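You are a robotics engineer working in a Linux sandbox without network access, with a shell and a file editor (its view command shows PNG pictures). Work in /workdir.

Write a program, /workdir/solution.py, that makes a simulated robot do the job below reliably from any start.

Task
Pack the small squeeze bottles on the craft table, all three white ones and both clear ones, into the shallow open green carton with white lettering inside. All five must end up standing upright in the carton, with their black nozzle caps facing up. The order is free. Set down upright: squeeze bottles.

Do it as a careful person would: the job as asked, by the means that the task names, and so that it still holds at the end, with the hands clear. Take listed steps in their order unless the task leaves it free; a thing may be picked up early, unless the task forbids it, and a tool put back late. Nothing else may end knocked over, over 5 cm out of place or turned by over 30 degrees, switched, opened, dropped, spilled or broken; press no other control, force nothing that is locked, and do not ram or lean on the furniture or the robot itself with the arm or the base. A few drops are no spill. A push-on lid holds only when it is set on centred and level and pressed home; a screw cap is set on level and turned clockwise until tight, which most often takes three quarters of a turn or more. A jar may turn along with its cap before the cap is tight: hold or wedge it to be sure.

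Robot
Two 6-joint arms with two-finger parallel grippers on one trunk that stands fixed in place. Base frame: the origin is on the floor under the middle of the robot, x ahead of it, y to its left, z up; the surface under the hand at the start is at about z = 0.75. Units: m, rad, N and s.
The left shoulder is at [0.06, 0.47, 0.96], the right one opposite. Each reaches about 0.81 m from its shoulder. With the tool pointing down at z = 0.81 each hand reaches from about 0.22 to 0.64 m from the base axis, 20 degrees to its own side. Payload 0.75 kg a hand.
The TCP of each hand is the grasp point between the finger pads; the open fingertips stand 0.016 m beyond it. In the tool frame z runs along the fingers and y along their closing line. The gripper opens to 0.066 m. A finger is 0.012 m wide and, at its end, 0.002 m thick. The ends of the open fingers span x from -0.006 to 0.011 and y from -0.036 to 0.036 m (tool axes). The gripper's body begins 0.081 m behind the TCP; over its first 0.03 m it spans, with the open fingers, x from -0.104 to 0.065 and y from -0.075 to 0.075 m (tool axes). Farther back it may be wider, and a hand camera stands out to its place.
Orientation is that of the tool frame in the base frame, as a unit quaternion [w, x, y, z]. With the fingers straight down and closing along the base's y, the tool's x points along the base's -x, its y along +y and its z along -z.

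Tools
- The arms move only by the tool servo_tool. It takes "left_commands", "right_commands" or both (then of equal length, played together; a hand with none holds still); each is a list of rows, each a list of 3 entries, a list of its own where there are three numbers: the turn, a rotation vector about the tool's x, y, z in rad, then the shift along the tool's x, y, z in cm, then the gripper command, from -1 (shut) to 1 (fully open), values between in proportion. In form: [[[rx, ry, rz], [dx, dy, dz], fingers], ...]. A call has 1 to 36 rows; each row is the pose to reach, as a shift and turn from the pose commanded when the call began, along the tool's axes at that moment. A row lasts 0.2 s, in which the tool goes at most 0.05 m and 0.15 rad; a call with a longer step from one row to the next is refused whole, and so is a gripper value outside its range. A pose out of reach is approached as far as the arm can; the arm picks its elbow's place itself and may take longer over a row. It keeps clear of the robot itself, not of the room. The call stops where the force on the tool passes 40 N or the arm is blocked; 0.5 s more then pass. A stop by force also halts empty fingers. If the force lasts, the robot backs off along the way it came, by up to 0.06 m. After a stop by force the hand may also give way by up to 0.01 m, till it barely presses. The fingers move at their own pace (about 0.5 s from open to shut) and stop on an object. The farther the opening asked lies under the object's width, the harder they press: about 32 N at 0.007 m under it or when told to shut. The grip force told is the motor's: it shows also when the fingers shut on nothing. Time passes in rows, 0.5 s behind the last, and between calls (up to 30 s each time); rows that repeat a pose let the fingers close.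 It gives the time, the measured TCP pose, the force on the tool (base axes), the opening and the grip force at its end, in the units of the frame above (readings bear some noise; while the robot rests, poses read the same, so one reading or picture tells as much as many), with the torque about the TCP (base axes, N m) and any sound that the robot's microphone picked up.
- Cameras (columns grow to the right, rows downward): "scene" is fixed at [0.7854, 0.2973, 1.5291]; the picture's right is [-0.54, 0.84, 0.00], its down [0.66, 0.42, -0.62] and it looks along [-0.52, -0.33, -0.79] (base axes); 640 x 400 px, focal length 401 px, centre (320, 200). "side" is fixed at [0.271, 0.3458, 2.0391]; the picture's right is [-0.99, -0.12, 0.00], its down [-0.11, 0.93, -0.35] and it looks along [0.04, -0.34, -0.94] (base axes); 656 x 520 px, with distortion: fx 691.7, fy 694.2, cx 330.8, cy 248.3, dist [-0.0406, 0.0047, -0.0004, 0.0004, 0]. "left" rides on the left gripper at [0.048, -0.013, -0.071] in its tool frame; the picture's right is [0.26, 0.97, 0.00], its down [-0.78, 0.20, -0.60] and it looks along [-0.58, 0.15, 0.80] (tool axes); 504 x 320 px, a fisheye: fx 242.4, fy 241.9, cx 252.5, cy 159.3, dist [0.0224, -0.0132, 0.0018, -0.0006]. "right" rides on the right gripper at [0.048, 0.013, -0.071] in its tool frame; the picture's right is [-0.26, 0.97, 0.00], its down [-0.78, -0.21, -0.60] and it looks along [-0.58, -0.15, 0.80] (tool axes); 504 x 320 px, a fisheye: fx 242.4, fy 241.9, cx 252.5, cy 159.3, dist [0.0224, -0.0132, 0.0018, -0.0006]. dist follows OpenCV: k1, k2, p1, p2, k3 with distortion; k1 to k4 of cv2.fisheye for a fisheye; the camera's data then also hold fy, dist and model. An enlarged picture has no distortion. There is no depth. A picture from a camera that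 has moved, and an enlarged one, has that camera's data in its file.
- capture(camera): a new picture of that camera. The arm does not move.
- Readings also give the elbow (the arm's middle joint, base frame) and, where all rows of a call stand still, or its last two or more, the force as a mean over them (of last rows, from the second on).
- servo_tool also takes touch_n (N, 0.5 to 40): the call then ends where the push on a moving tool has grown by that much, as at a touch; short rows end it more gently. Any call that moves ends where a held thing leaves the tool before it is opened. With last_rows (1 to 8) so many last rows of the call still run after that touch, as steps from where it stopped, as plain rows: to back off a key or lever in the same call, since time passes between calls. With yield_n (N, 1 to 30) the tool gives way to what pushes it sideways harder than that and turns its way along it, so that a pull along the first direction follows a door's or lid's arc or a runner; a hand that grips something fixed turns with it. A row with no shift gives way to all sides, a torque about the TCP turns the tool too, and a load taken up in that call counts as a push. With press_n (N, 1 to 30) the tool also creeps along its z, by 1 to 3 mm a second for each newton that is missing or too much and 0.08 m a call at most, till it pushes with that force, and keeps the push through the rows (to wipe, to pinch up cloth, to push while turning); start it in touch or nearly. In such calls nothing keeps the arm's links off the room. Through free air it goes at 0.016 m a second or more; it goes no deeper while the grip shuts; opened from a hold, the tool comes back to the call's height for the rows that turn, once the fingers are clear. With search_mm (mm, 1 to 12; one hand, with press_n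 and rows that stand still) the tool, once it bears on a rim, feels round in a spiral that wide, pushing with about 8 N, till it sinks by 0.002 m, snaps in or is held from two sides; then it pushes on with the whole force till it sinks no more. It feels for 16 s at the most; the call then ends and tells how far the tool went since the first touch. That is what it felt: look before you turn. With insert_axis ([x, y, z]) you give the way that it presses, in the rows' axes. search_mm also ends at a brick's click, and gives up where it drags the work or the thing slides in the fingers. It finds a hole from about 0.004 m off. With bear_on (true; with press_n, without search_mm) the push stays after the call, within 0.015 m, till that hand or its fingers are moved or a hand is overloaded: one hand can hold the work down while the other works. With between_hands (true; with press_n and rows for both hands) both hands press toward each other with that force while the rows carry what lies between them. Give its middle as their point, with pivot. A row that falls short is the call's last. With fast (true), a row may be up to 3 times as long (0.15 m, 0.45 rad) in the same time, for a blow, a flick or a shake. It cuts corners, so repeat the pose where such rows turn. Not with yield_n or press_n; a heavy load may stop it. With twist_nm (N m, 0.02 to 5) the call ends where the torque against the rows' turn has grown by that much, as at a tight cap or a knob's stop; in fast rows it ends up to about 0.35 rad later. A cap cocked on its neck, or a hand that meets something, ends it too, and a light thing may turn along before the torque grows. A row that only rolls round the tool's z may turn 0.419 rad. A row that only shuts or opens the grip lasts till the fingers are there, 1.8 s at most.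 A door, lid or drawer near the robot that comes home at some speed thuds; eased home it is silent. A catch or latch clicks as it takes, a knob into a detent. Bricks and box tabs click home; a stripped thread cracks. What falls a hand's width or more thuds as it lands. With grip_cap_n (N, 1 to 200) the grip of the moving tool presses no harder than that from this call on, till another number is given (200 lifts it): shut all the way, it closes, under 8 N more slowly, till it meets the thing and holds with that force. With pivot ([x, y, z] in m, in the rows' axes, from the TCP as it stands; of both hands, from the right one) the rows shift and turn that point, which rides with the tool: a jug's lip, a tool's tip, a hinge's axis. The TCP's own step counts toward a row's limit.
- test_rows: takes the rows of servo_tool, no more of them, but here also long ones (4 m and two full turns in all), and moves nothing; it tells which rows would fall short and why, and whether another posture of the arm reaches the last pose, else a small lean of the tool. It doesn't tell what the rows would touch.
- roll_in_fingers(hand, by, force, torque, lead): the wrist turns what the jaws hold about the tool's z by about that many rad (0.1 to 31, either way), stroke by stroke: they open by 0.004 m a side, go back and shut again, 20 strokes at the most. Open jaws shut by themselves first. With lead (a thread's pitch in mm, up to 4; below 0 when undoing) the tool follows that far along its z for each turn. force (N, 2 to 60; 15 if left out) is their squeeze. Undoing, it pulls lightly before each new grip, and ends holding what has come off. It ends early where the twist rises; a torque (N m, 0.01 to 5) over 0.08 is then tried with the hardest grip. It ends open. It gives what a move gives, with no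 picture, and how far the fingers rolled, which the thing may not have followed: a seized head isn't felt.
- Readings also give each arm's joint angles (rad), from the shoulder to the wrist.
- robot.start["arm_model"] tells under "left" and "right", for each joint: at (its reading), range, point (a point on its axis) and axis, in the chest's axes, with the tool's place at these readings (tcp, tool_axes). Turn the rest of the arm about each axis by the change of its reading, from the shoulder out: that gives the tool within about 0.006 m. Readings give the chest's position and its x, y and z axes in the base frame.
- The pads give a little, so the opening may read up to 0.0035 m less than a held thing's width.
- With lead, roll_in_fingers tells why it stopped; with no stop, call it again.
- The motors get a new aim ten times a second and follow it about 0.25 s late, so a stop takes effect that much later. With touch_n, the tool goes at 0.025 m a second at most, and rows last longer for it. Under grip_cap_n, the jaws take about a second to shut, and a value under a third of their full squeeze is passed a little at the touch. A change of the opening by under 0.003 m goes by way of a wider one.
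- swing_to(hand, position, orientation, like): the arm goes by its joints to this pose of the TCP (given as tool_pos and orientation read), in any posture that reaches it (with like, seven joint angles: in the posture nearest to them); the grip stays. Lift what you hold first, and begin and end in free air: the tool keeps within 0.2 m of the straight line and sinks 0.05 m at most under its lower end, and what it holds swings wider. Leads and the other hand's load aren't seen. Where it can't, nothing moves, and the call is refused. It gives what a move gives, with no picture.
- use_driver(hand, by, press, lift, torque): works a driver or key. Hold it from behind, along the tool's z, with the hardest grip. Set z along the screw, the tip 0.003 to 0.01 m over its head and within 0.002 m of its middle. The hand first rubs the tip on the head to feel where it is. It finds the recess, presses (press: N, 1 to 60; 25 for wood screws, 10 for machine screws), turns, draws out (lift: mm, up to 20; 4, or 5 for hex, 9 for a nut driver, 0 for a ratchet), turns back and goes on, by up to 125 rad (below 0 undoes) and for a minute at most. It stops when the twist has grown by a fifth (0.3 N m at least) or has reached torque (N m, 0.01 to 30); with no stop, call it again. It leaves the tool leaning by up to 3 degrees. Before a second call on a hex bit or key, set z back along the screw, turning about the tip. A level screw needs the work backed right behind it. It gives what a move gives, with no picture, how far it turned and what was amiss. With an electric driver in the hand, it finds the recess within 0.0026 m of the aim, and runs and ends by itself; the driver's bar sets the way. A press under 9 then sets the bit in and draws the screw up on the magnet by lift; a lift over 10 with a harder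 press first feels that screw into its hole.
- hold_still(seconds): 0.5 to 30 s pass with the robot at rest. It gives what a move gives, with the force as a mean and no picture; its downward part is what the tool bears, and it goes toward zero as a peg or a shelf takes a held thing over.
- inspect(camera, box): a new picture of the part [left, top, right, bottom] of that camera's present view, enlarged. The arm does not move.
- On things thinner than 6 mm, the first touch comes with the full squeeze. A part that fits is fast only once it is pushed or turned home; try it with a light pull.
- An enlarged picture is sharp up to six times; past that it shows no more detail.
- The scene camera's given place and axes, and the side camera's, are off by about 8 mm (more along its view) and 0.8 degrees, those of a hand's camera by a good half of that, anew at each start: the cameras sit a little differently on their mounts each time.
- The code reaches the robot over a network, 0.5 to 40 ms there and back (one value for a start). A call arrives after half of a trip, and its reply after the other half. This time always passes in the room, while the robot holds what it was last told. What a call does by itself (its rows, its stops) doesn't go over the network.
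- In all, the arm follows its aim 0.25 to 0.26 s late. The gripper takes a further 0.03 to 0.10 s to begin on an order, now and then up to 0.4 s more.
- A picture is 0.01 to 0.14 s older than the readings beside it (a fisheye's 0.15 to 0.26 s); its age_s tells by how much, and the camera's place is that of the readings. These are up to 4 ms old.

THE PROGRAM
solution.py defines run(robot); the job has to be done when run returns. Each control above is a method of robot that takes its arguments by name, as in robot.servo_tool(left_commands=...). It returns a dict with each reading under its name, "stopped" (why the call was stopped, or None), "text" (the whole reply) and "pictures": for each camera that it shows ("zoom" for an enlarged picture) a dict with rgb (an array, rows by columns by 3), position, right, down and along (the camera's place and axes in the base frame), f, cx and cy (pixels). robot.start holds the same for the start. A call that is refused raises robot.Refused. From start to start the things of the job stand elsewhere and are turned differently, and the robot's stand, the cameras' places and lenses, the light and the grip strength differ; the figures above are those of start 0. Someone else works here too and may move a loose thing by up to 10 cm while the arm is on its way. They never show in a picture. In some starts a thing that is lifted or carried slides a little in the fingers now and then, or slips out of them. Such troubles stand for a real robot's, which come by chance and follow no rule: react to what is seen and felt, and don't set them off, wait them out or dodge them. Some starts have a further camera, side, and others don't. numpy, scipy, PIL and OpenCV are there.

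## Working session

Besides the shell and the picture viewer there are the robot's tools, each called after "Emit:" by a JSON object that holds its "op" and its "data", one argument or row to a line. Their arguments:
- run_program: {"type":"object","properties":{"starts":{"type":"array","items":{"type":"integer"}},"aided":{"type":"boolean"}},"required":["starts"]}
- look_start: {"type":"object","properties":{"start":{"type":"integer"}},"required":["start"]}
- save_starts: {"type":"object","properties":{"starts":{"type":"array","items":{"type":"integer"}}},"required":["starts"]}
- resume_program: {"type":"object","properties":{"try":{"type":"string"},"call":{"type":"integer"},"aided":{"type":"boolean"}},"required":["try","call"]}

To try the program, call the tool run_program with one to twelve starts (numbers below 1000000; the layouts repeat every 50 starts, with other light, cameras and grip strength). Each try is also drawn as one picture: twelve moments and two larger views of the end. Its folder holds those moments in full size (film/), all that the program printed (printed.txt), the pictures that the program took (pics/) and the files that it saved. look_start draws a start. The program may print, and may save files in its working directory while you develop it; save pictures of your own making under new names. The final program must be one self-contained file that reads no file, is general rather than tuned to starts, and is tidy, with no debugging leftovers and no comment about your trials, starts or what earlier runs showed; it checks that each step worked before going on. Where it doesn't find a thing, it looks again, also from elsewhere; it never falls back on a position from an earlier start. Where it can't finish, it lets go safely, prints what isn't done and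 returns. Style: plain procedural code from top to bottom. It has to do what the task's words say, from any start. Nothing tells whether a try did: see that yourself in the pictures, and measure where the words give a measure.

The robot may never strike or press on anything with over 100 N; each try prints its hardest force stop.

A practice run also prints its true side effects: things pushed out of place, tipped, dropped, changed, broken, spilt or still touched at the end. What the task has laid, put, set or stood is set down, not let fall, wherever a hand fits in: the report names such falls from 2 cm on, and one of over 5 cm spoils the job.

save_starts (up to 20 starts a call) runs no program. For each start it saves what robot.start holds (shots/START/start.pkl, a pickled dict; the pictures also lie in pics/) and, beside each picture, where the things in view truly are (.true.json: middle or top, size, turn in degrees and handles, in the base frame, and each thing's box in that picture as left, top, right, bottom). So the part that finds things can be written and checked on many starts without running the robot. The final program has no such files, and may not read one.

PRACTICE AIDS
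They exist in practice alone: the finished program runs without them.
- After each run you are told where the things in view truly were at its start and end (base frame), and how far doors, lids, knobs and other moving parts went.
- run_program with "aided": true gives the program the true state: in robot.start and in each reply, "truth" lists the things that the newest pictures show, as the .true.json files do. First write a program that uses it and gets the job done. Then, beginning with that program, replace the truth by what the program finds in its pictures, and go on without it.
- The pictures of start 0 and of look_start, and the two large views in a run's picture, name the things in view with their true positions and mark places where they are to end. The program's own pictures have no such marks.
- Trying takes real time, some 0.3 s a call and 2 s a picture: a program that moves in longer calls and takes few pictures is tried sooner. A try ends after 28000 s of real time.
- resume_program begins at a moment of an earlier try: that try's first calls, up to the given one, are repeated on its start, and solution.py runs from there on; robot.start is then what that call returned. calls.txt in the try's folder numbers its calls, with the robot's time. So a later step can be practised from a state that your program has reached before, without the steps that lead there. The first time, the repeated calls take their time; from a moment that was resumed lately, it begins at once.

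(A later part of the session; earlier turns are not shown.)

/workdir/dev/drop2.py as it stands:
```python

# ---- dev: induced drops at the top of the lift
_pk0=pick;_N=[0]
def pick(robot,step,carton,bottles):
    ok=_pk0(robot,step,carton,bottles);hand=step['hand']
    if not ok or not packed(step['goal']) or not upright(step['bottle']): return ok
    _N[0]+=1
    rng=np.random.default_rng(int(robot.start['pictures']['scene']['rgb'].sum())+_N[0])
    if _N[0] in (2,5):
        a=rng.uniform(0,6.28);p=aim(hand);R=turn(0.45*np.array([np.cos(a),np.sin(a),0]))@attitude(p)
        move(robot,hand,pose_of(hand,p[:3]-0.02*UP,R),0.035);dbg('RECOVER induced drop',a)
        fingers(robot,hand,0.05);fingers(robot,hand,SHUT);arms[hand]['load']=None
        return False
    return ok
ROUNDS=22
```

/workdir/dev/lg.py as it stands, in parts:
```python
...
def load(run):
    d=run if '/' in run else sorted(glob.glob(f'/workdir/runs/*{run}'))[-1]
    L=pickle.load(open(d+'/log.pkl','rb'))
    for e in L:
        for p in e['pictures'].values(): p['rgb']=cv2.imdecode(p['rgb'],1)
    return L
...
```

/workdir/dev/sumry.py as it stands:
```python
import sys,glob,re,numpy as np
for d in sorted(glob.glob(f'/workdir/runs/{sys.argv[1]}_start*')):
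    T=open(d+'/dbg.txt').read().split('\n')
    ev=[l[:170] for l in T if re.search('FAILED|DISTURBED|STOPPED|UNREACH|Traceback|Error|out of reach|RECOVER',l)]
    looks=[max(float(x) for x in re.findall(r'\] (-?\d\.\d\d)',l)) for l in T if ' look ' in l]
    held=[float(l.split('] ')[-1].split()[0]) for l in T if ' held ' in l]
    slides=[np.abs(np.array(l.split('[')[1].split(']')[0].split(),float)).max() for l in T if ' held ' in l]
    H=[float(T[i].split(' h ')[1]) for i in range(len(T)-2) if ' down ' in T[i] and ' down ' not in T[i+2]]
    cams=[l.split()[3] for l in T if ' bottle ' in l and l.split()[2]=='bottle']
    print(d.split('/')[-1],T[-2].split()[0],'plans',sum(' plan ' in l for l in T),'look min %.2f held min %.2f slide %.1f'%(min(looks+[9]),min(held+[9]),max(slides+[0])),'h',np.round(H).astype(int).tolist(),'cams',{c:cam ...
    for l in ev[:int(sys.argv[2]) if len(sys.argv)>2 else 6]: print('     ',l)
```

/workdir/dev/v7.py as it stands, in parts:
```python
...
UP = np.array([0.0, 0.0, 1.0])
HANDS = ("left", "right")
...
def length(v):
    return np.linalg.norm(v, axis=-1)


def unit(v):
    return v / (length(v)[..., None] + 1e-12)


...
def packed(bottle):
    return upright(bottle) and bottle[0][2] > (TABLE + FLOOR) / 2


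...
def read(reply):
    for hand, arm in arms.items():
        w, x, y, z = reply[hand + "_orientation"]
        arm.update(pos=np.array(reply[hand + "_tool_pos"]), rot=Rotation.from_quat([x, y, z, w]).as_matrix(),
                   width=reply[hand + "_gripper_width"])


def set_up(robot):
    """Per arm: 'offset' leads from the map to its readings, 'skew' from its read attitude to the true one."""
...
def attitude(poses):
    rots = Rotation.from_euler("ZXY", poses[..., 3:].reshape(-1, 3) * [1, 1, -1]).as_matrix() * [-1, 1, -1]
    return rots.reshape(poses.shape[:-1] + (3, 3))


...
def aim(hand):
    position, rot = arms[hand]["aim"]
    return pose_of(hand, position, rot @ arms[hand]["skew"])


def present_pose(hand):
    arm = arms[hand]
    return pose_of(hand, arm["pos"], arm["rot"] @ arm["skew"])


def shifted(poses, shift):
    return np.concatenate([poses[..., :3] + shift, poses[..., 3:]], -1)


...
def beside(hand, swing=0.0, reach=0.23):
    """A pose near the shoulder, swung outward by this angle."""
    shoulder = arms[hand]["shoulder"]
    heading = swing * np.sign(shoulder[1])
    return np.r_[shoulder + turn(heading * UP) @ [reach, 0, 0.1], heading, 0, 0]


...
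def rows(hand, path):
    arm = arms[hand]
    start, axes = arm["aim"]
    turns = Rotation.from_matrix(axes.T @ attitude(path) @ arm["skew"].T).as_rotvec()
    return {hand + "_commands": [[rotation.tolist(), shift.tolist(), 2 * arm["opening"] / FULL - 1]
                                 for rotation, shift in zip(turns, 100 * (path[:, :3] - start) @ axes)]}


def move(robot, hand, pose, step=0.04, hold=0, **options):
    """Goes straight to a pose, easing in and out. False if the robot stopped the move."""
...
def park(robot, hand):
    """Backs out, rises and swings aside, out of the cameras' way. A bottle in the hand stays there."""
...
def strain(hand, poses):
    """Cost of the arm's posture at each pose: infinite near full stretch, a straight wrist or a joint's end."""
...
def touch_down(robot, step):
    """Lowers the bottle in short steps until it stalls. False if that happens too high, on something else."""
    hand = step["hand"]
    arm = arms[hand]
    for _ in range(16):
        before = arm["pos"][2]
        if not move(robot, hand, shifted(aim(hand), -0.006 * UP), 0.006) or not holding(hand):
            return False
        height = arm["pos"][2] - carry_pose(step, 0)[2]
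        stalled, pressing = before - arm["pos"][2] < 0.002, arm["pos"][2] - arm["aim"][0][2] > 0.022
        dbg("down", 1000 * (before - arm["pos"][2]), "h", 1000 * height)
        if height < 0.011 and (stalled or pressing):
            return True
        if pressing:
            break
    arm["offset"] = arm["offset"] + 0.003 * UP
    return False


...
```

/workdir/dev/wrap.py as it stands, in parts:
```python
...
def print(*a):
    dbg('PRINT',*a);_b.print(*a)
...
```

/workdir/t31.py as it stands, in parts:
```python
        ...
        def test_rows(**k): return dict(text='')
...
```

```bash
cd /workdir && grep -h UNREACH runs/01[2-9]*/dbg.txt runs/020*/dbg.txt | sed -E 's/^.*UNREACHABLE //; s/row [0-9, ]+\(/(/' | cut -c1-170 | sed -E 's/[0-9]+\.[0-9]+ m/X m/' | awk '{print}' | sort | uniq -c | sort -rn | head -30; grep -h -A1 "STOPPED" runs/020*/dbg.txt | cut -c1-400; grep -B4 "STOPPED" runs/020*/dbg.txt | cut -c1-200; grep UNREACH runs/020*/dbg.txt | head -1; python - <<'E'
import pickle
s=pickle.load(open('shots/0/start.pkl','rb'));print(s['arm_model']['right']['range'])
E
```

```text
     24 right hand would fall short: (row 5: joint 6 at its end (1 is at the shoulder); short by X m and 1.623 rad; another posture of the arm reaches the last pose)
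     18 right hand would fall short: (row 5: joint 6 at its end (1 is at the shoulder); short by X m and 1.71 rad; another posture of the arm reaches the last pose)
     14 right hand would fall short: (row 5: joint 6 at its end (1 is at the shoulder); short by X m and 1.676 rad; another posture of the arm reaches the last pose)
     12 right hand would fall short: (row 5: joint 6 at its end (1 is at the shoulder); short by X m and 1.658 rad; another posture of the arm reaches the last pose)
     10 right hand would fall short: (row 12: the arm would meet the robot's body; short by X m and 0.0 rad; another posture of the arm reaches the last pose)
      6 right hand would fall short: (row 6: joint 6 at its end (1 is at the shoulder); short by X m and 1.449 rad; another posture of the arm reaches the last pose)
      6 right hand would fall short: (row 6: joint 6 at its end (1 is at the shoulder); short by X m and 1.239 rad; another posture of the arm reaches the last pose)
      6 right hand would fall short: (row 5: joint 6 at its end (1 is at the shoulder); short by X m and 1.885 rad; another posture of the arm reaches the last pose)
      4 right hand would fall short: (row 6: joint 6 at its end (1 is at the shoulder); short by X m and 2.025 rad; another posture of the arm reaches the last pose)
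      4 right hand would fall short: (row 6: joint 6 at its end (1 is at the shoulder); short by X m and 1.902 rad; another posture of the arm reaches the last pose)
      4 right hand would fall short: (row 6: joint 6 at its end (1 is at the shoulder); short by X m and 1.815 rad; another posture of the arm reaches the last pose)
      4 right hand would fall short: (row 6: joint 6 at its end (1 is at the shoulder); short by X m and 1.71 rad; another posture of the arm reaches the last pose)
      4 right hand would fall short: (row 6: joint 6 at its end (1 is at the shoulder); short by X m and 1.588 rad; another posture of the arm reaches the last pose)
      4 right hand would fall short: (row 6: joint 6 at its end (1 is at the shoulder); short by X m and 1.553 rad; another posture of the arm reaches the last pose)
      4 right hand would fall short: (row 6: joint 6 at its end (1 is at the shoulder); short by X m and 1.501 rad; another posture of the arm reaches the last pose)
      4 right hand would fall short: (row 6: joint 6 at its end (1 is at the shoulder); short by X m and 1.484 rad; another posture of the arm reaches the last pose)
      4 right hand would fall short: (row 6: joint 6 at its end (1 is at the shoulder); short by X m and 1.396 rad; another posture of the arm reaches the last pose)
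      4 right hand would fall short: (row 6: joint 6 at its end (1 is at the shoulder); short by X m and 1.361 rad; another posture of the arm reaches the last pose)
      4 right hand would fall short: (row 6: joint 6 at its end (1 is at the shoulder); short by X m and 1.292 rad; another posture of the arm reaches the last pose)
      4 right hand would fall short: (row 6: joint 5 at its end (1 is at the shoulder); short by X m and 1.815 rad; another posture of the arm reaches the last pose)
      4 right hand would fall short: (row 5: joint 6 at its end (1 is at the shoulder); short by X m and 1.99 rad; another posture of the arm reaches the last pose)
      4 right hand would fall short: (row 5: joint 6 at its end (1 is at the shoulder); short by X m and 1.745 rad; another posture of the arm reaches the last pose)
      4 right hand would fall short: (row 5: joint 6 at its end (1 is at the shoulder); short by X m and 1.553 rad; another posture of the arm reaches the last pose)
      4 right hand would fall short: (row 5: joint 6 at its end (1 is at the shoulder); short by X m and 1.501 rad; another posture of the arm reaches the last pose)
      4 left hand would fall short: (row 6: joint 6 at its end (1 is at the shoulder); short by X m and 1.641 rad; another posture of the arm reaches the last pose)
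      4 left hand would fall short: (row 6: joint 6 at its end (1 is at the shoulder); short by X m and 1.449 rad; another posture of the arm reaches the last pose)
      2 right hand would fall short: (row 6: joint 6 at its end (1 is at the shoulder); short by X m and 2.059 rad; another posture of the arm reaches the last pose)
      2 right hand would fall short: (row 6: joint 6 at its end (1 is at the shoulder); short by X m and 1.99 rad; another posture of the arm reaches the last pose)
      2 right hand would fall short: (row 6: joint 6 at its end (1 is at the shoulder); short by X m and 1.885 rad; another posture of the arm reaches the last pose)
      2 right hand would fall short: (row 6: joint 6 at its end (1 is at the shoulder); short by X m and 1.693 rad; another posture of the arm reaches the last pose)
 264.9 #100 STOPPED stopped in row 4 (left hand): the force on the tool passed its limit at 40 N (the readings are from after the stop); the commanded pose is now the measured one
 264.9 #100 move left [ 0.5295  0.0436  0.985  -0.195   0.0009  0.7263] err [-138.7 -189.3  -11.9] F [-16.4, 31.6, -7.6] w 0.0336 
 261.1 #96 held [-1.5  0.5  1.1] local [5.3 0.4 3.6] axis [-0.2 -1.1] 0.8205 w 0.0344
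 262.1 #97 move left [ 0.3747 -0.1683  1.015  -1.0637 -0.      0.7854] err [  4.4   6.6 -16.4] F [-14.9, 30.6, -7.5] w 0.0336 
 262.8 #98 move left [ 0.3754 -0.1674  1.0014 -1.0637 -0.      0.7854] err [  3.1   5.8 -29.2] F [10.8, -23.0, 4.7] w 0.0336 
 263.6 #99 move left [ 0.3766 -0.1665  1.0142 -1.0637 -0.      0.7854] err [  2.3   5.5 -29.6] F [-11.9, 22.8, -8.5] w 0.0336 
 264.9 #100 STOPPED stopped in row 4 (left hand): the force on the tool passed its limit at 40 N (the readings are from after the stop); the commanded pose is now the measured one
 159.1 #27 UNREACHABLE right hand would fall short: row 5, 6, 7, 8, 9, 10, 11, 12, 13, 14, 15, 16, 17 (row 5: joint 6 at its end (1 is at the shoulder); short by 0.031 m and 1.623 rad; another posture of the arm reaches the last pose)
[[-3.05433, 3.05433], [-1.81514, 1.22173], [0.0, 0.0], [0.03491, 3.10669], [-3.05433, 3.05433], [-1.8326, 2.19911], [-3.05433, 3.05433]]
```

```bash
cd /workdir && python - <<'E'
p='dev/v7.py';s=open(p).read()
def rep(a,b):
    global s
    assert s.count(a)==1,(s.count(a),a);s=s.replace(a,b)
rep("""    turns = Rotation.from_matrix(axes.T @ attitude(path) @ arm["skew"].T).as_rotvec()
""","""    turns = Rotation.from_matrix(axes.T @ attitude(path) @ arm["skew"].T).as_rotvec()
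    for before, rotation in zip(turns, turns[1:]):
        if length(rotation - before) > np.pi:
            rotation -= 2 * np.pi * unit(rotation)
""")
open(p,'w').write(s)
E
cat dev/v7.py > solution.py; cat >> solution.py <<'E'

def dbg(*a): pass
def run(robot):
    set_up(robot)
    for hand in HANDS: park(robot,hand)
    hand='right';print(aim(hand))
    for h in (1.4,2.0,2.6,3.19,3.6,4.2):
        p=np.array([0.3,-0.17,0.95,h,0,0.3])
        stops=[aim(hand),beside(hand),p]
        path=np.array([a+(b-a)*t for a,b in zip(stops,stops[1:]) for t in (1/3,2/3,1)])
        try: print(h,strain(hand,p),np.round(rows(hand,path)['right_commands'][-1][0],2),robot.test_rows(**rows(hand,path))['text'][:200])
        except robot.Refused as e: print(h,'refused',e)
    move(robot,hand,beside(hand),0.048)
    p=np.array([0.3,-0.17,1.0,3.25,0,0.1])
    try: print(move(robot,hand,p,0.048),present_pose(hand))
    except robot.Refused as e: print('refused',e)
    print(move(robot,hand,beside(hand),0.048),present_pose(hand))
E
```

```text
(no output)
```

Emit:
{"op": "run_program", "data": {
  "starts": [516],
  "aided": true
}}

```text
start 516: the program ran to its end; ended at 31 s after 14 calls; force stops 0; side effects: none; picture: runs/021_start516/film.png
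truly, at the start (base frame, m): white squeeze bottle middle [0.509, -0.105, 0.794], turned -82.0 degrees; green paint carton middle [0.453, 0.056, 0.768], turned 146.0 degrees; clear squeeze bottle middle [0.369, 0.303, 0.794], turned -30.0 degrees; white squeeze bottle middle [0.243, -0.163, 0.794], turned -55.0 degrees; white squeeze bottle middle [0.253, 0.258, 0.794], turned -166.0 degrees; clear squeeze bottle middle [0.388, -0.141, 0.794], turned -75.0 degrees; nozzle cap middle [0.369, 0.303, 0.85], turned -30.0 degrees; nozzle cap middle [0.253, 0.258, 0.85], turned -166.0 degrees; work card middle [0.48, 0.32, 0.75], turned -90.0 degrees; stoneware jar middle [0.455, -0.57, 0.802], turned -180.0 degrees; mug lid middle [0.583, -0.576, 0.88], turned -180.0 degrees; rubber stamp middle [0.59, 0.3, 0.786], turned -90.0 degrees; bottle cap middle [0.673, -0.623, 0.959], turned 168.0 degrees; blue ink pad middle [0.632, 0.195, 0.756], turned -90.0 degrees; nozzle cap middle [0.509, -0.105, 0.85], turned -82.0 degrees; nozzle cap middle [0.388, -0.141, 0.85], turned -75.0 degrees
truly, at the end (base frame, m): white squeeze bottle middle [0.509, -0.105, 0.794], turned -82.0 degrees; green paint carton middle [0.453, 0.056, 0.768], turned 146.0 degrees; clear squeeze bottle middle [0.369, 0.303, 0.794], turned -30.0 degrees; white squeeze bottle middle [0.243, -0.163, 0.794], turned -55.0 degrees; white squeeze bottle middle [0.253, 0.258, 0.794], turned -166.0 degrees; clear squeeze bottle middle [0.388, -0.141, 0.794], turned -75.0 degrees; dial middle [0.45, -0.42, 0.798], turned to 0.0 degrees (shut 0.0, open 355.0); stoneware jar middle [0.455, -0.57, 0.802], turned -180.0 degrees; kitchen timer middle [0.45, -0.42, 0.767], turned -90.0 degrees; bottle cap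 middle [0.623, -0.414, 0.945], turned 170.0 degrees; mug lid middle [0.583, -0.576, 0.88], turned -180.0 degrees; nozzle cap middle [0.243, -0.163, 0.85], turned -55.0 degrees; white travel mug middle [0.583, -0.576, 0.813], turned -180.0 degrees; nozzle cap middle [0.388, -0.141, 0.85], turned -75.0 degrees; green soda bottle middle [0.623, -0.414, 0.849], turned 170.0 degrees; hair dryer plug middle [0.475, 0.55, 0.802], turned 0.0 degrees
truly, parts that move: dial turns from 0 (shut) to 355 (open) degrees: 0 at the start, 0 to 0 on the way, 0 at the end
[ 0.05338411 -0.69990193  1.06       -1.6         0.         -0.        ]
1.4 0.00021542521571516458 [-0.45 -0.03 -2.97] every row is in reach
2.0 0.0012120994605604616 [-0.54  0.13 -3.55] every row is in reach
2.6 0.0009300663307677477 [-0.62  0.36 -4.12] every row is in reach
3.19 0.00019920488089951072 [-0.7   0.76 -4.65] every row is in reach
3.6 1.753983356937119e-05 [-0.75  1.24 -4.95] every row is in reach
4.2 inf [-0.73  2.96 -4.83] right hand would fall short: row 6 (row 6: joint 6 at its end (1 is at the shoulder); short by 0.015 m and 0.349 rad; another posture of the arm reaches the last pose)
True [ 0.299      -0.1728      0.9957      3.23864982  0.01933059  0.09705717]
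True [ 0.2892     -0.4697      1.0552      0.00606369 -0.00795138 -0.01602377]
```

```bash
cd /workdir && sed -n 286,300p runs/017_start559/dbg.txt | cut -c1-170; sed -n 268,277p runs/017_start559/calls.txt; cat dev/v7.py dev/wrap.py dev/res_559.py > solution.py
```

```text
 402.8 #269 move right [ 0.2533 -0.145   0.975   0.4881  0.2786  0.0619] err [-0.7  0.7 -2.7] F [8.3, 11.4, 0.7] w 0.0347 
 402.8 #269 RECOVER induced drop 0.8783
 404.4 #270 move right [ 0.2533 -0.145   0.975   0.4881  0.2786  0.0619] err [-0.6  0.3 -3.6] F [8.0, 12.2, 0.6] w 0.0499 
 407.5 #271 move right [ 0.2533 -0.145   0.975   0.4881  0.2786  0.0619] err [-0.7 -0.1 -3.1] F [3.7, 5.3, -3.0] w 0.0006 
 407.5 #271 PICK FAILED
 408.2 #272 move right [ 0.2533 -0.145   1.      0.4881  0.2786  0.0619] err [-2.2 -0.9 -8.5] F [0.8, 0.6, -8.4] w 0.0006 
 410.9 #273 move right [ 0.29   -0.47    1.0601  0.      0.      0.    ] err [-1.5  0.8 -3.3] F [-2.8, 1.0, -7.4] w 0.0661 
 413.6 #274 move right [ 0.1744 -0.6695  1.0601 -1.05    0.      0.    ] err [-3.2  2.7 -6.1] F [-3.4, 8.5, -4.9] w 0.0661 
 413.6 #276 carton scene [0.3358 0.0472 1.5735] 0.8047 side [0.3361 0.0469 1.5707] 0.3486
 413.6 #276 bottle scene [0.3043 0.0724 0.7737]  0.8423 0.8423
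 413.6 #276 bottle scene [ 0.3684 -0.0172  0.7738]  0.8003 0.8003
 413.6 #276 bottle scene [ 0.2358 -0.1274  0.7668] [-0.4281  0.9037 -0.0035] 0.777 0.777
 413.6 #276 bottle scene [0.3725 0.111  0.7739]  0.7534 0.7534
 413.6 #276 bottle scene [0.3694 0.0439 0.7738]  0.7308 0.7308
 413.6 #277 aside 17.36 right (0.018, 0.06) [ 0.2358 -0.1274  0.7668 -0.4281  0.9037 -0.0035] take [ 0.2319 -0.1148  0.7741  2.0123  0.2587  0.52  ] goal [ 0.3315 -0.23  
268 402.8 s servo_tool
269 404.4 s servo_tool
270 407.5 s servo_tool
271 408.2 s servo_tool
272 410.9 s servo_tool
273 413.6 s servo_tool
274 413.6 s capture
275 413.6 s capture
276 421.7 s capture
277 423.1 s test_rows
```

Emit:
{"op": "resume_program", "data": {
  "try": "017_start559",
  "call": 273,
  "aided": true
}}

```text
start 559: the program ran to its end; ended at 887 s after 281 calls; force stops 1, the hardest at 55 N; side effects: medium was dropped, not set down; dropper was dropped, not set down; medium was dropped, not set down; picture: runs/022_start559/film.png
truly, at the start (base frame, m): white squeeze bottle middle [0.524, -0.017, 0.794], turned 45.0 degrees; green paint carton middle [0.332, 0.056, 0.768], turned -90.0 degrees; clear squeeze bottle middle [0.504, 0.18, 0.794], turned -100.0 degrees; white squeeze bottle middle [0.506, -0.142, 0.794], turned 144.0 degrees; white squeeze bottle middle [0.376, 0.244, 0.794], turned -167.0 degrees; clear squeeze bottle middle [0.251, -0.143, 0.794], turned -63.0 degrees; nozzle cap middle [0.376, 0.244, 0.85], turned -167.0 degrees; nozzle cap middle [0.251, -0.143, 0.85], turned -63.0 degrees; nozzle cap middle [0.504, 0.18, 0.85], turned -100.0 degrees; nozzle cap middle [0.506, -0.142, 0.85], turned 144.0 degrees; nozzle cap middle [0.524, -0.017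, 0.85], turned 45.0 degrees; work card middle [0.53, 0.32, 0.75], turned -90.0 degrees; rubber stamp middle [0.64, 0.3, 0.786], turned -90.0 degrees; blue ink pad middle [0.682, 0.195, 0.756], turned -90.0 degrees; hair dryer cord middle [0.604, 0.44, 0.769]; hair dryer plug middle [0.525, 0.55, 0.802], turned 0.0 degrees
truly, at the end (base frame, m): white squeeze bottle middle [0.301, 0.081, 0.818], turned 21.0 degrees; green paint carton middle [0.333, 0.056, 0.768], turned -90.0 degrees; clear squeeze bottle middle [0.367, 0.053, 0.818], turned -137.0 degrees; white squeeze bottle middle [0.367, -0.009, 0.818], turned 132.0 degrees; white squeeze bottle middle [0.369, 0.121, 0.818], turned 135.0 degrees; clear squeeze bottle middle [0.302, -0.009, 0.818], turned -105.0 degrees; stoneware jar middle [0.505, -0.57, 0.802], turned 180.0 degrees; used round brush middle [0.259, -1.051, 0.841], turned -180.0 degrees
truly, parts that move: dial turns from 0 (shut) to 355 (open) degrees: 0 at the start, 0 to 0 on the way, 0 at the end
All 5 bottles stand upright in the carton.
```

```bash
cd /workdir; d=runs/022_start559; python dev/sumry.py 022; grep -v "watch\| down \| bottle scene" $d/dbg.txt | cut -c1-200 | sed -n 18,140p
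```

```text
022_start559 887.2 plans 1 look min 0.26 held min 0.15 slide 32.8 h [-2, 2, 3, 1] cams {'scene': 25}
       542.5 #76 STOPPED stopped in row 1 (right hand): the force on the tool passed its limit at 55 N (the readings are from after the stop); the commanded pose is now the mea
 470.2 #23 move left [0.1744 0.6695 1.0601 1.05   0.     0.    ] err [-1.4 -3.7  0.4] F [-4.3, -10.2, -7.6] w 0.0659 
 472.9 #24 move right [ 0.29   -0.47    1.0601  0.      0.      0.    ] err [ 0.3 -4.3 -2.2] F [-9.3, -1.7, -4.9] w 0.066 
 476.6 #25 move right [ 0.2785 -0.0602  0.985   1.0809  0.      0.4   ] err [  5.9 -10.3  -9.8] F [-6.0, -12.0, -0.4] w 0.066 
 477.5 #26 move right [ 0.2785 -0.0602  0.9482  1.0809  0.      0.4   ] err [ 6.7 -6.9 -3.9] F [1.2, 1.0, 6.7] w 0.066 
 478.5 #28 align right [ 4.6  8.6 -3.9] [-0.2  0.4 -3.1] 0.3994846 offset [ 4.6  8.6 -3.9]
 479.8 #29 move right [ 0.2785 -0.0602  1.      1.0277  0.0054  0.3934] err [  6.   -6.2 -26.8] F [1.5, 1.0, -8.7] w 0.066 
 483.3 #30 move right [ 0.29   -0.47    1.0601  0.      0.      0.    ] err [ 2.  -3.1 -3.2] F [-5.8, 1.6, -8.4] w 0.066 
 486.0 #31 move right [ 0.1744 -0.6695  1.0601 -1.05    0.      0.    ] err [ 1.9  1.1 -0.8] F [-4.8, 8.9, -5.7] w 0.066 
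 486.0 #32 aside 15.6 right (0.018, 0.06) [ 0.236  -0.1276  0.7671 -0.4288  0.9034 -0.0077] take [ 0.2304 -0.1114  0.7742  2.012   0.2587  0.2538] goal [ 0.3315 -0.23    0.768  -0.0292  0.9996  0.    
 490.4 #34 move right [ 0.29   -0.47    1.0601  0.      0.      0.    ] err [-1.7 -4.1 -2.5] F [-8.8, -1.2, -5.8] w 0.0602 
 496.3 #35 move right [ 0.2897 -0.1228  0.985   2.012   0.2587  0.2538] err [ 4.6 -6.6 -8. ] F [-10.4, -11.9, -3.4] w 0.0602 
 497.2 #36 move right [ 0.2897 -0.1228  0.925   2.012   0.2587  0.2538] err [ 5.4 -6.6 -3.8] F [2.3, 0.4, 5.3] w 0.0602 
 498.8 #39 look 0.05 tcp [ 0.295  -0.1297  0.919 ] [-5.  3.  4.][ 0.2 -0.1 -3.9] 0.66 [-5.  3.  4.][ 0.3 -0.  -3.6] 0.68
 499.9 #40 move right [ 0.2783 -0.1102  0.925   1.9914  0.2579  0.1896] err [ 4.3 -9.3 -8.7] F [-8.1, -10.4, -0.5] w 0.0602 
 501.6 #41 move right [ 0.2521 -0.1042  0.8386  1.9914  0.2579  0.1896] err [ 7.6 -8.2 -3.4] F [2.1, 1.2, 5.5] w 0.0602 
 502.3 #42 move right [ 0.2446 -0.096   0.847   1.9914  0.2579  0.1896] err [  6.2 -11.  -10.6] F [-6.5, -10.0, 0.1] w 0.0602 
 503.3 #44 look 0.016 tcp [ 0.2507 -0.1067  0.8366] [-3. -2. -1.][0.6 0.4 2.2] 0.64 [-4. -2. -2.][0.5 0.4 2.4] 0.64
 504.6 #45 move right [ 0.2308 -0.094   0.8143  1.991   0.2584  0.2333] err [ 7. -8. -4.] F [3.0, 1.5, 6.0] w 0.0602 
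 505.3 #46 move right [ 0.23   -0.0968  0.808   1.991   0.2584  0.2333] err [ 6.5 -7.  -4.2] F [2.5, 2.2, 5.5] w 0.0602 
 506.3 #48 look 0.01 tcp [ 0.2363 -0.104   0.8035] [-1. -1.  0.][0.5 0.3 2.1] 0.55 [-1. -1.  1.][0.9 0.4 1.8] 0.54
 508.4 #49 move right [ 0.2194 -0.0936  0.7755  1.991   0.2584  0.2333] err [ 8.2 -8.2 -1.2] F [5.8, 1.7, 15.2] w 0.0591 
 509.1 #50 move right [ 0.2175 -0.0927  0.7722  1.991   0.2584  0.2333] err [10.4 -8.9  2. ] F [4.8, -3.4, 22.3] w 0.0584 
 509.8 #51 move right [ 0.2153 -0.092   0.769   1.991   0.2584  0.2333] err [12.8 -9.4  5. ] F [6.5, -6.4, 27.1] w 0.0581 
 510.8 #53 look 0.01 tcp [ 0.2281 -0.1014  0.774 ] [-2. -2. -3.][1.8 0.6 5.7] 0.26 [-1. -2.  1.][-0.3 -0.2 -0.9] 0.12
 512.9 #54 move right [ 0.2153 -0.092   0.769   1.991   0.2584  0.2333] err [13.8 -7.4  1.8] F [1.6, -8.2, 16.6] w 0.0339 
 516.2 #55 move right [ 0.2153 -0.092   0.995   1.991   0.2584  0.2333] err [  5.5  -5.2 -23.7] F [0.4, 0.0, -8.3] w 0.0336 
 517.2 #57 held [ 32.8  -3.9 -10. ] local [ 3.3 -0.3  7.5] axis [-23.8  51.9] 0.1467 w 0.0336
 520.5 #58 move right [ 0.2097 -0.0868  1.0082  1.991   0.2584  0.2333] err [  6.4  -5.7 -24.3] F [1.2, 0.5, -8.7] w 0.0336 
 522.6 #59 move right [ 0.3392 -0.2043  0.985   1.5854 -0.0028  0.2559] err [  2.6  -3.1 -16.3] F [11.5, 9.8, -0.3] w 0.0336 
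 523.6 #61 held [27.8 -2.2 -4.4] local [-2.6  0.8  9.7] axis [-0.3 57.3] 0.211 w 0.0336
 527.0 #62 move right [ 0.3367 -0.2007  0.9814  1.5854 -0.0028  0.2559] err [  4.7  -6.1 -14.4] F [11.4, 6.4, 1.1] w 0.0336 
 530.5 #64 move right [ 0.3392 -0.2043  0.8024  1.5854 -0.0028  0.2559] err [ 3.8 -6.4 -0.6] F [1.4, 1.0, 7.4] w 0.0335 
 531.2 #65 move right [ 0.3355 -0.198   0.808   1.5854 -0.0028  0.2559] err [ 4.3 -9.2 -6.6] F [0.7, -2.5, 0.7] w 0.0335 
 533.0 #68 held [14.2 -2.5  0.4] local [-16.1   1.3  14.7] axis [-0.5 57.3] 0.1548 w 0.0335
 533.0 #68 goal [ 0.3315 -0.23    0.768 ] local [-0.2772  0.0049]
 536.3 #69 move right [ 0.3352 -0.1953  0.799   1.5854 -0.0028  0.2559] err [ 2.8 -9.9 -3.6] F [-3.8, -5.1, 6.1] w 0.0333 
 537.2 #70 move right [ 0.3352 -0.1953  0.793   1.5854 -0.0028  0.2559] err [ 3.2 -9.5 -3.7] F [-1.6, -3.8, 6.7] w 0.0332 
 538.1 #71 move right [ 0.3352 -0.1953  0.787   1.5854 -0.0028  0.2559] err [ 3.8 -8.6 -3. ] F [-0.3, -0.8, 7.6] w 0.0331 
 539.0 #72 move right [ 0.3352 -0.1953  0.781   1.5854 -0.0028  0.2559] err [ 4.5 -8.7 -1.8] F [-3.0, -3.6, 10.1] w 0.0331 
 539.9 #73 move right [ 0.3352 -0.1953  0.775   1.5854 -0.0028  0.2559] err [ 5.3 -9.3 -1.4] F [-0.8, -2.5, 9.0] w 0.0331 
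 540.9 #74 move right [ 0.3352 -0.1953  0.769   1.5854 -0.0028  0.2559] err [ 5.7 -9.3  2.3] F [-0.3, -4.5, 21.2] w 0.033 
 541.8 #75 move right [ 0.3352 -0.1953  0.763   1.5854 -0.0028  0.2559] err [ 6.5 -8.1  7.8] F [-4.8, -9.5, 29.9] w 0.0335 
 542.5 #76 STOPPED stopped in row 1 (right hand): the force on the tool passed its limit at 55 N (the readings are from after the stop); the commanded pose is now the measured one
 542.5 #76 move right [ 0.3352 -0.1953  0.763   1.5854 -0.0028  0.2559] err [ 3.  -7.9  5.8] F [-3.0, -1.5, 0.9] w 0.0461 
 545.8 #77 move right [ 0.3392 -0.2422  0.94    1.5698  0.0065  0.2446] err [ -4.   -1.6 -10. ] F [0.6, 2.1, -10.3] w 0.0602 
 546.9 #78 move right [ 0.3392 -0.2422  1.      1.5698  0.0065  0.2446] err [ -2.8  -0.9 -11.4] F [1.6, 1.3, -8.8] w 0.0602 
 551.2 #79 move right [ 0.29   -0.47    1.0601  0.      0.      0.    ] err [-1.5 -0.6 -6.8] F [5.6, 0.6, -3.7] w 0.0661 
 554.7 #81 move right [ 0.1744 -0.6695  1.0601 -1.05    0.      0.    ] err [-0.7  3.7 -4. ] F [-3.4, 9.3, -4.9] w 0.0661 
 554.7 #83 carton scene [0.3358 0.0472 1.5733] 0.8077 side [0.3223 0.0539 1.5838] 0.3561
 570.4 #84 move left [0.29   0.47   1.0601 0.     0.     0.    ] err [-3.8  0.9 -0.9] F [-10.9, 1.4, -7.2] w 0.0659 
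 573.9 #85 move left [ 0.2693  0.1492  0.985  -0.9927  0.      0.4   ] err [-0.1  6.1 -3.4] F [-6.1, 10.0, -1.8] w 0.0659 
 574.8 #86 move left [ 0.2693  0.1492  0.9482 -0.9927  0.      0.4   ] err [1.4 1.9 1.5] F [0.9, -1.8, 7.0] w 0.0659 
 575.8 #88 align left [-2.1  4.4 -1. ] [-2.4  3.6  6. ] 0.25438687 offset [-2.1  4.4 -1. ]
 577.1 #89 move left [ 0.2693  0.1492  1.     -0.9927  0.      0.4   ] err [ -1.2   3.4 -17.2] F [1.5, -1.5, -8.9] w 0.0659 
 580.6 #90 move left [0.29   0.47   1.0601 0.     0.     0.    ] err [-2.9 -0.5 -1.2] F [-10.2, -1.2, -10.3] w 0.0659 
 583.3 #91 move left [0.1744 0.6695 1.0601 1.05   0.     0.    ] err [-0.3 -4.6  0.8] F [-4.7, -9.5, -7.6] w 0.0659 
 586.0 #92 move left [0.29   0.47   1.0601 0.     0.     0.    ] err [-3.4 -0.3  0.8] F [-10.4, 0.7, -7.6] w 0.0659 
 589.5 #93 move left [ 0.2565  0.1688  1.0035 -0.9927  0.      0.4   ] err [-1.8  6.2 -4.9] F [-6.2, 11.9, -2.7] w 0.0659 
 590.2 #94 move left [ 0.2565  0.1688  1.0035 -0.9927  0.      0.4   ] err [-1.8  5.9 -4.7] F [-5.9, 10.6, -2.7] w 0.0659 
 591.2 #96 align left [-1.6  5.9 -2.1] [-2.1  3.7  5.7] 0.32188308 offset [-1.6  5.9 -2.1]
 595.1 #97 move left [0.29   0.47   1.0601 0.     0.     0.    ] err [-3.3 -0.9 -0.4] F [-10.0, -1.1, -8.6] w 0.0659 
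 597.8 #98 move left [0.1744 0.6695 1.0601 1.05   0.     0.    ] err [-1.2 -3.6  0.3] F [-3.3, -8.4, -4.3] w 0.0659 
 597.8 #99 aside 13.08 right (0.035, 0.06) [ 0.3439 -0.2255  0.7657  0.0454  0.9989  0.01  ] take [ 0.3458 -0.1839  0.7721  1.5254 -0.0027 -0.2518] goal [ 0.4815 -0.01    0.768  -0.0292 -0.9996  0.   
 601.8 #101 move right [ 0.29   -0.47    1.0601  0.      0.      0.    ] err [-4.2 -0.9 -3.8] F [-8.9, -0.6, -5.5] w 0.0602 
 606.1 #102 move right [ 0.3518 -0.135   0.985   1.5254 -0.0027 -0.2518] err [-0.2 -2.6 -5.4] F [-11.2, -15.3, -5.2] w 0.0602 
 607.0 #103 move right [ 0.3518 -0.135   0.925   1.5254 -0.0027 -0.2518] err [-0.5 -1.7 -2.3] F [1.3, 1.7, 5.3] w 0.0602 
 608.6 #106 look 0.05 tcp [ 0.3511 -0.1372  0.9211] [-3.  1. -3.][-0.1 -0.  -2.1] 0.89 [-13.   6. -35.][ 0.  -0.4  5.9] 0.46 [-4.  1. -1.][ 0.1 -0.  -2.7] 0.89 [-4.  1. -2.][ 0.  -0.  -2.3] 0.89 [-4. 
 609.9 #107 move right [ 0.3487 -0.1252  0.925   1.5243 -0.0027 -0.2985] err [-1.3 -3.8 -6.9] F [-11.0, -14.7, -2.6] w 0.0602 
 611.6 #108 move right [ 0.3477 -0.1522  0.8323  1.5243 -0.0027 -0.2985] err [-2.5 -0.5 -2.2] F [1.1, 3.0, 4.1] w 0.0602 
 612.6 #110 look 0.016 tcp [ 0.3451 -0.153   0.8297] [-2. -1.  0.][-0.5  0.   3.3] 0.90 [-2. -1.  1.][-0.5  0.1  3. ] 0.90 [-2. -1.  0.][-0.6  0.   3.6] 0.90
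 613.7 #111 move right [ 0.3469 -0.1663  0.8049  1.5323 -0.0028 -0.247 ] err [-2.5 -1.3 -5.4] F [4.0, 5.1, 3.2] w 0.0602 
 614.7 #113 look 0.01 tcp [ 0.3445 -0.168   0.799 ] [-1. -1.  2.][ 0. -0.  0.] 0.87 [-1. -1.  1.][-0.  -0.   0.3] 0.87
 616.6 #114 move right [ 0.3457 -0.1746  0.7758  1.5324 -0.0028 -0.2412] err [-0.7 -0.  -2.5] F [-0.5, 1.1, 5.3] w 0.0602 
 617.3 #115 move right [ 0.344  -0.1763  0.7724  1.5324 -0.0028 -0.2412] err [-0.7 -0.1 -2.4] F [1.7, 3.0, 4.7] w 0.0602 
 618.3 #117 look 0.01 tcp [ 0.3436 -0.1766  0.7695] [-1.  0.  2.][ 0.2  0.  -1.1] 0.70 [-1.  0.  2.][ 0.2  0.  -1. ] 0.70
 620.4 #118 move right [ 0.344  -0.1763  0.7724  1.5324 -0.0028 -0.2412] err [-0.2 -0.8 -3.4] F [3.7, 4.6, 5.7] w 0.0335 
 623.7 #119 move right [ 0.344  -0.1763  0.995   1.5324 -0.0028 -0.2412] err [ -1.7  -2.1 -21.1] F [0.6, 1.2, -10.3] w 0.0335 
 624.7 #121 held [ 0.2 -1.9  1.4] local [-9.8 -0.2  2.2] axis [ 1.8 57.3] 0.7445 w 0.0335
 628.1 #122 move right [ 0.3457 -0.1743  1.0056  1.5324 -0.0028 -0.2412] err [ -1.3  -1.4 -17.4] F [-0.2, -1.4, -7.1] w 0.0335 
 635.8 #123 move right [ 0.4838 -0.0426  0.985  -1.6085  0.2658 -0.2853] err [ -1.2  -3.3 -10.1] F [-16.5, -17.7, -5.5] w 0.0335 
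 636.8 #125 held [-0.7 -0.2 -2.9] local [-11.2  -0.1   1.7] axis [ -0.6 -57.3] 0.7001 w 0.0335
 640.2 #126 move right [ 0.4851 -0.0378  0.975  -1.613   0.266  -0.2381] err [ -0.2  -3.  -10.5] F [-16.4, -17.9, -5.8] w 0.0335 
 643.5 #128 move right [ 0.484  -0.0409  0.7983 -1.613   0.266  -0.2381] err [-1.1 -1.9 -5.5] F [2.2, 2.5, 3.6] w 0.0335 
 644.2 #129 move right [ 0.4851 -0.0391  0.8087 -1.613   0.266  -0.2381] err [ -3.8  -5.7 -15.7] F [-11.0, -11.9, -0.1] w 0.0335 
 644.9 #130 move right [ 0.4878 -0.0352  0.819  -1.613   0.266  -0.2381] err [ -2.5  -5.7 -14.8] F [-12.8, -13.5, 0.7] w 0.0335 
 647.6 #134 held [ 0.8 -0.1  1.2] local [-10.1  -0.1   2. ] axis [ -2.1 -57.2] 0.7133 w 0.0335
 647.6 #134 goal [ 0.4815 -0.01    0.768 ] local [-0.0576 -0.1455]
 650.7 #135 move right [ 0.4861 -0.037   0.8026 -1.6147  0.2659 -0.2578] err [-0.9 -1.1 -5.6] F [0.7, 3.2, 3.6] w 0.0335 
 651.5 #136 move right [ 0.4848 -0.041   0.7941 -1.6147  0.2659 -0.2578] err [-2.  -0.4 -5.6] F [1.2, 3.7, 4.7] w 0.0335 
 652.4 #137 move right [ 0.4848 -0.041   0.7881 -1.6147  0.2659 -0.2578] err [-2.4 -1.1 -5.6] F [0.9, 2.3, 4.8] w 0.0335 
 653.3 #138 move right [ 0.4848 -0.041   0.7821 -1.6147  0.2659 -0.2578] err [-2.  -1.7 -6.8] F [-0.2, 0.7, 4.0] w 0.0335 
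 654.2 #139 move right [ 0.4848 -0.041   0.7761 -1.6147  0.2659 -0.2578] err [-2.2 -1.6 -5. ] F [2.4, 2.9, 5.6] w 0.0335 
 655.1 #140 move right [ 0.4848 -0.041   0.7701 -1.6147  0.2659 -0.2578] err [-1.8 -1.3  0.6] F [-3.4, -4.0, 10.8] w 0.0335 
 656.6 #141 move right [ 0.4848 -0.041   0.7701 -1.6147  0.2659 -0.2578] err [ 3.3 -2.   2.8] F [-5.9, -7.5, 9.1] w 0.0477 
 659.9 #142 move right [ 0.4408 -0.0814  0.94   -1.6147  0.2659 -0.2578] err [ -0.1  -1.8 -26.3] F [7.6, 8.5, -5.1] w 0.0482 
 661.0 #143 move right [ 0.4408 -0.0814  1.     -1.6147  0.2659 -0.2578] err [  0.7  -0.5 -29.7] F [0.3, 1.2, -8.2] w 0.0482 
 666.2 #144 move right [ 0.29   -0.47    1.0601  0.      0.      0.    ] err [ 3.4  1.2 -5.6] F [12.8, 1.0, 3.4] w 0.0659 
 668.9 #145 move right [ 0.1744 -0.6695  1.0601 -1.05    0.      0.    ] err [ 0.9  4.  -3.9] F [-3.6, 8.7, -5.1] w 0.0659 
 668.9 #147 carton scene [0.3358 0.0473 1.5732] 0.8086 side [0.3223 0.0539 1.5842] 0.3536
 683.8 #148 move left [0.29   0.47   1.0601 0.     0.     0.    ] err [-4.4  1.6 -0.5] F [-11.1, 1.5, -6.6] w 0.0659 
 687.3 #149 move left [ 0.2693  0.1493  0.985  -0.9927  0.      0.4   ] err [-2.1  5.6 -4.7] F [-7.4, 12.8, -3.0] w 0.0659 
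 688.2 #150 move left [ 0.2693  0.1493  0.9482 -0.9927  0.      0.4   ] err [0.  2.1 1.8] F [0.3, -1.6, 7.7] w 0.0659 
 689.2 #152 align left [-3.3  4.7 -1.2] [-2.3  3.9  5.9] 0.260958 offset [-3.3  4.7 -1.2]
 690.5 #153 move left [ 0.2693  0.1493  1.     -0.9927  0.      0.4   ] err [ -1.    3.1 -17.2] F [0.5, -0.3, -10.7] w 0.0659 
 694.0 #154 move left [0.29   0.47   1.0601 0.     0.     0.    ] err [-2.6 -2.1 -0.4] F [-10.9, -0.3, -9.4] w 0.0659 
 696.7 #155 move left [0.1744 0.6695 1.0601 1.05   0.     0.    ] err [-2.3 -4.9  0.9] F [-4.1, -9.8, -6.9] w 0.0659 
 699.4 #156 move left [0.29   0.47   1.0601 0.     0.     0.    ] err [-3.7  1.6  0.3] F [-10.4, 1.4, -7.9] w 0.0659 
 702.9 #157 move left [ 0.2565  0.1688  1.0035 -0.9927  0.      0.4   ] err [-0.4  5.8 -6.2] F [-6.6, 10.6, -2.8] w 0.0659 
 703.6 #158 move left [ 0.2565  0.1688  1.0035 -0.9927  0.      0.4   ] err [-0.4  5.5 -6.1] F [-6.0, 11.2, -2.9] w 0.0659 
 704.6 #160 align left [-1.2  5.8 -0.7] [-2.3  3.5  5.8] 0.3205011 offset [-1.2  5.8 -0.7]
 708.5 #161 move left [0.29   0.47   1.0601 0.     0.     0.    ] err [-2.7 -0.5  0.5] F [-9.6, -0.4, -8.6] w 0.0659 
 711.2 #162 move left [0.1744 0.6695 1.0601 1.05   0.     0.    ] err [-2.1 -4.3  0.4] F [-4.2, -9.7, -6.8] w 0.0659 
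 711.2 #163 aside 8.165 right (0.05, 0.06) [ 0.4881 -0.0109  0.765  -0.0909 -0.9959  0.0018] take [ 0.4824 -0.0734  0.768  -1.6618  0.0038 -0.7836] goal [ 0.33 -0.18  0.75  0.    0.    1.  ] put [1.86
 714.2 #165 move right [ 0.29   -0.47    1.0601  0.      0.      0.    ] err [-3.8 -2.2 -3.7] F [-9.7, -0.1, -5.3] w 0.06 
 719.9 #166 move right [ 0.4736 -0.2054  0.985  -1.6618  0.0038 -0.7836] err [ 0.1 -2.2 -3.7] F [2.1, -0.9, 5.2] w 0.06 
 721.0 #167 move right [ 0.4736 -0.2054  0.9058 -1.6618  0.0038 -0.7836] err [ 1.4 -1.5 -1.2] F [0.5, -1.7, 5.7] w 0.06 
 722.7 #170 look 0.05 tcp [ 0.4747 -0.2067  0.9037] [-8.  1.  1.][ 0.3 -0.  -1.6] 0.92 [-8.  1.  1.][ 0.2  0.  -1.9] 0.92 [-8. -1.  0.][ 0.3 -0.   0.3] 0.92 [-8. -0.  1.][ 0.3 -0.  -0.7] 0.92 [-8.  1.
 725.4 #171 move right [ 0.475  -0.1179  0.8131 -1.656   0.0038 -0.7783] err [-3.6 -4.3 -6.3] F [-10.7, -6.8, 6.1] w 0.06 
 726.1 #172 move right [ 0.4787 -0.1137  0.8245 -1.656   0.0038 -0.7783] err [ -3.1  -4.5 -12.7] F [-9.3, -5.7, 1.6] w 0.06 
 727.1 #174 look 0.016 tcp [ 0.4762 -0.1179  0.8131] [ 1. -3.  3.][-0.1  0.  -1.4] 0.92 [ 1. -3.  3.][-0.   0.  -1.6] 0.92 [ 1. -3.  3.][-0.1  0.  -1.5] 0.92
 728.4 #175 move right [ 0.4814 -0.0891  0.8014 -1.657   0.0039 -0.8045] err [-4.1 -4.3 -7.4] F [-10.5, -8.3, 6.7] w 0.06 
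 729.4 #177 look 0.01 tcp [ 0.4773 -0.0926  0.7933] [ 0. -1.  0.][ 0.1 -0.   0.5] 0.95 [ 0. -1.  0.][ 0.2 -0.   0.8] 0.95 [ 0. -1.  0.][ 0.1 -0.   0.5] 0.95
 731.6 #178 move right [ 0.4854 -0.0655  0.7747 -1.6548  0.0039 -0.7958] err [-3.7 -4.  -8.8] F [-11.0, -7.9, 7.6] w 0.06 
```

```bash
cd /workdir && python - <<'E'
p='dev/v7.py';s=open(p).read()
def rep(a,b):
    global s
    assert s.count(a)==1,(s.count(a),a);s=s.replace(a,b)
rep('''    """Lowers the bottle in short steps until it stalls. False if that happens too high, on something else."""''',
    '''    """Lowers the bottle in short steps until it stalls, then eases the push. False if it stalls too high up."""''')
rep('''        if height < 0.011 and (stalled or pressing):
            return True
''','''        if height < 0.011 and (stalled or pressing):
            return move(robot, hand, shifted(aim(hand), 0.006 * UP), 0.009)
''')
open(p,'w').write(s)
E
for d in runs/00[89]* runs/01[0-9]*; do [ -f $d/dbg.txt ] && echo -n "$(basename $d | sed 's/_start/:/') $(grep ' align ' $d/dbg.txt | head -2 | sed -E 's/.*\] ([0-9.]{4})[0-9]* offset.*/\1/' | tr '\n' ' ')| "; done; echo; grep -h "STOPPED" runs/00[89]*/dbg.txt runs/01[0-9]*/dbg.txt | cut -c1-130 | sed -E 's/^ *[0-9.]+ #[0-9]+ //' | sed -E 's/row [0-9]+/row/' | sort | uniq -c
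```

```text
008:50 0.60 0.64 | 008:51 0.73 0.65 | 008:54 0.71 0.64 | 008:58 0.53 0.65 | 008:62 0.74 0.73 | 008:66 0.71 0.65 | 009:100 0.71 0.69 | 009:101 0.73 0.65 | 009:104 0.65 0.62 | 009:108 0.55 0.69 | 009:112 0.64 0.70 | 009:117 0.64 0.65 | 009:118 0.58 0.61 | 009:119 0.66 0.69 | 010:150 0.59 0.68 | 010:152 0.47 0.77 | 010:153 0.64 0.70 | 010:155 0.77 0.72 | 010:156 0.75 0.77 | 010:157 0.68 0.68 | 012:200 0.73 0.65 | 012:201 0.64 0.65 | 012:202 0.70 0.73 | 012:206 0.73 0.68 | 012:209 0.58 0.58 | 012:211 0.81 0.69 | 012:213 0.62 0.59 | 012:215 0.84 0.65 | 014:209 0.63 0.62 | 014:500 0.65 0.69 | 014:503 0.69 0.71 | 014:504 0.70 0.60 | 014:506 0.78 0.70 | 014:510 0.75 0.55 | 014:516 0.71 0.65 | 014:519 0.62 0.57 | 015:200 0.73 0.64 | 015:510 0.79 0.55 | 015:516 0.71 0.65 | 016:200 0.72 0.64 | 016:500 0.65 0.68 | 016:510 0.75 0.53 | 016:516 0.70 0.65 | 017:550 0.51 0.68 | 017:553 0.66 0.71 | 017:556 0.76 0.76 | 017:559 0.46 0.68 | 017:562 0.71 0.69 | 017:566 0.67 0.59 | 018:200 0.72 0.65 | 018:500 0.64 0.68 | 018:516 0.71 0.65 | 018:553 0.66 0.72 | 018:562 0.71 0.69 | 018:566 0.67 0.59 | 019:516 0.70 0.65 | 
      9 STOPPED stopped in row (left hand): the held thing left the tool; the commanded pose is now the measured one
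      1 STOPPED stopped in row (right hand): the force on the tool passed its limit at 40 N (the readings are from after the 
      1 STOPPED stopped in row (right hand): the force on the tool passed its limit at 46 N (the readings are from after the
      1 STOPPED stopped in row (right hand): the force on the tool passed its limit at 47 N (the readings are from after the
      1 STOPPED stopped in row (right hand): the force on the tool passed its limit at 48 N (the readings are from after the
      1 STOPPED stopped in row (right hand): the force on the tool passed its limit at 49 N (the readings are from after the
      1 STOPPED stopped in row (right hand): the force on the tool passed its limit at 58 N (the readings are from after the
     11 STOPPED stopped in row (right hand): the held thing left the tool; the commanded pose is now the measured one
```

```bash
cd /workdir && cat > dev/shove.py <<'E'

# ---- dev: maps that are out of date, as if somebody had moved a thing after the survey
_sv=survey;_S=[0]
def survey(robot,hints):
    carton,bottles=_sv(robot,hints);_S[0]+=1
    rng=np.random.default_rng(int(robot.start['pictures']['scene']['rgb'].sum())+_S[0])
    a=rng.uniform(0,6.28);d=rng.uniform(0.015,0.1)*np.array([np.cos(a),np.sin(a),0])
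    if carton is None or all(map(packed,bottles)): return carton,bottles
    if _S[0]==2:
        dbg('RECOVER shove carton',d)
        return carton+d,[(b[0]+d,b[1]) if packed(b) else b for b in bottles]
    if _S[0]==5:
        dbg('RECOVER shove bottles',d)
        return carton,[b if packed(b) else (b[0]+d,b[1]) for b in bottles]
    return carton,bottles
E
cat dev/noside.py; cat dev/v7.py dev/wrap.py dev/shove.py dev/drop2.py > solution.py; python -c "import solution"
```

```text
# ---- dev: no side camera
_run2=run
def run(robot):
    robot.start['pictures'].pop('side',None)
    _run2(robot)
```

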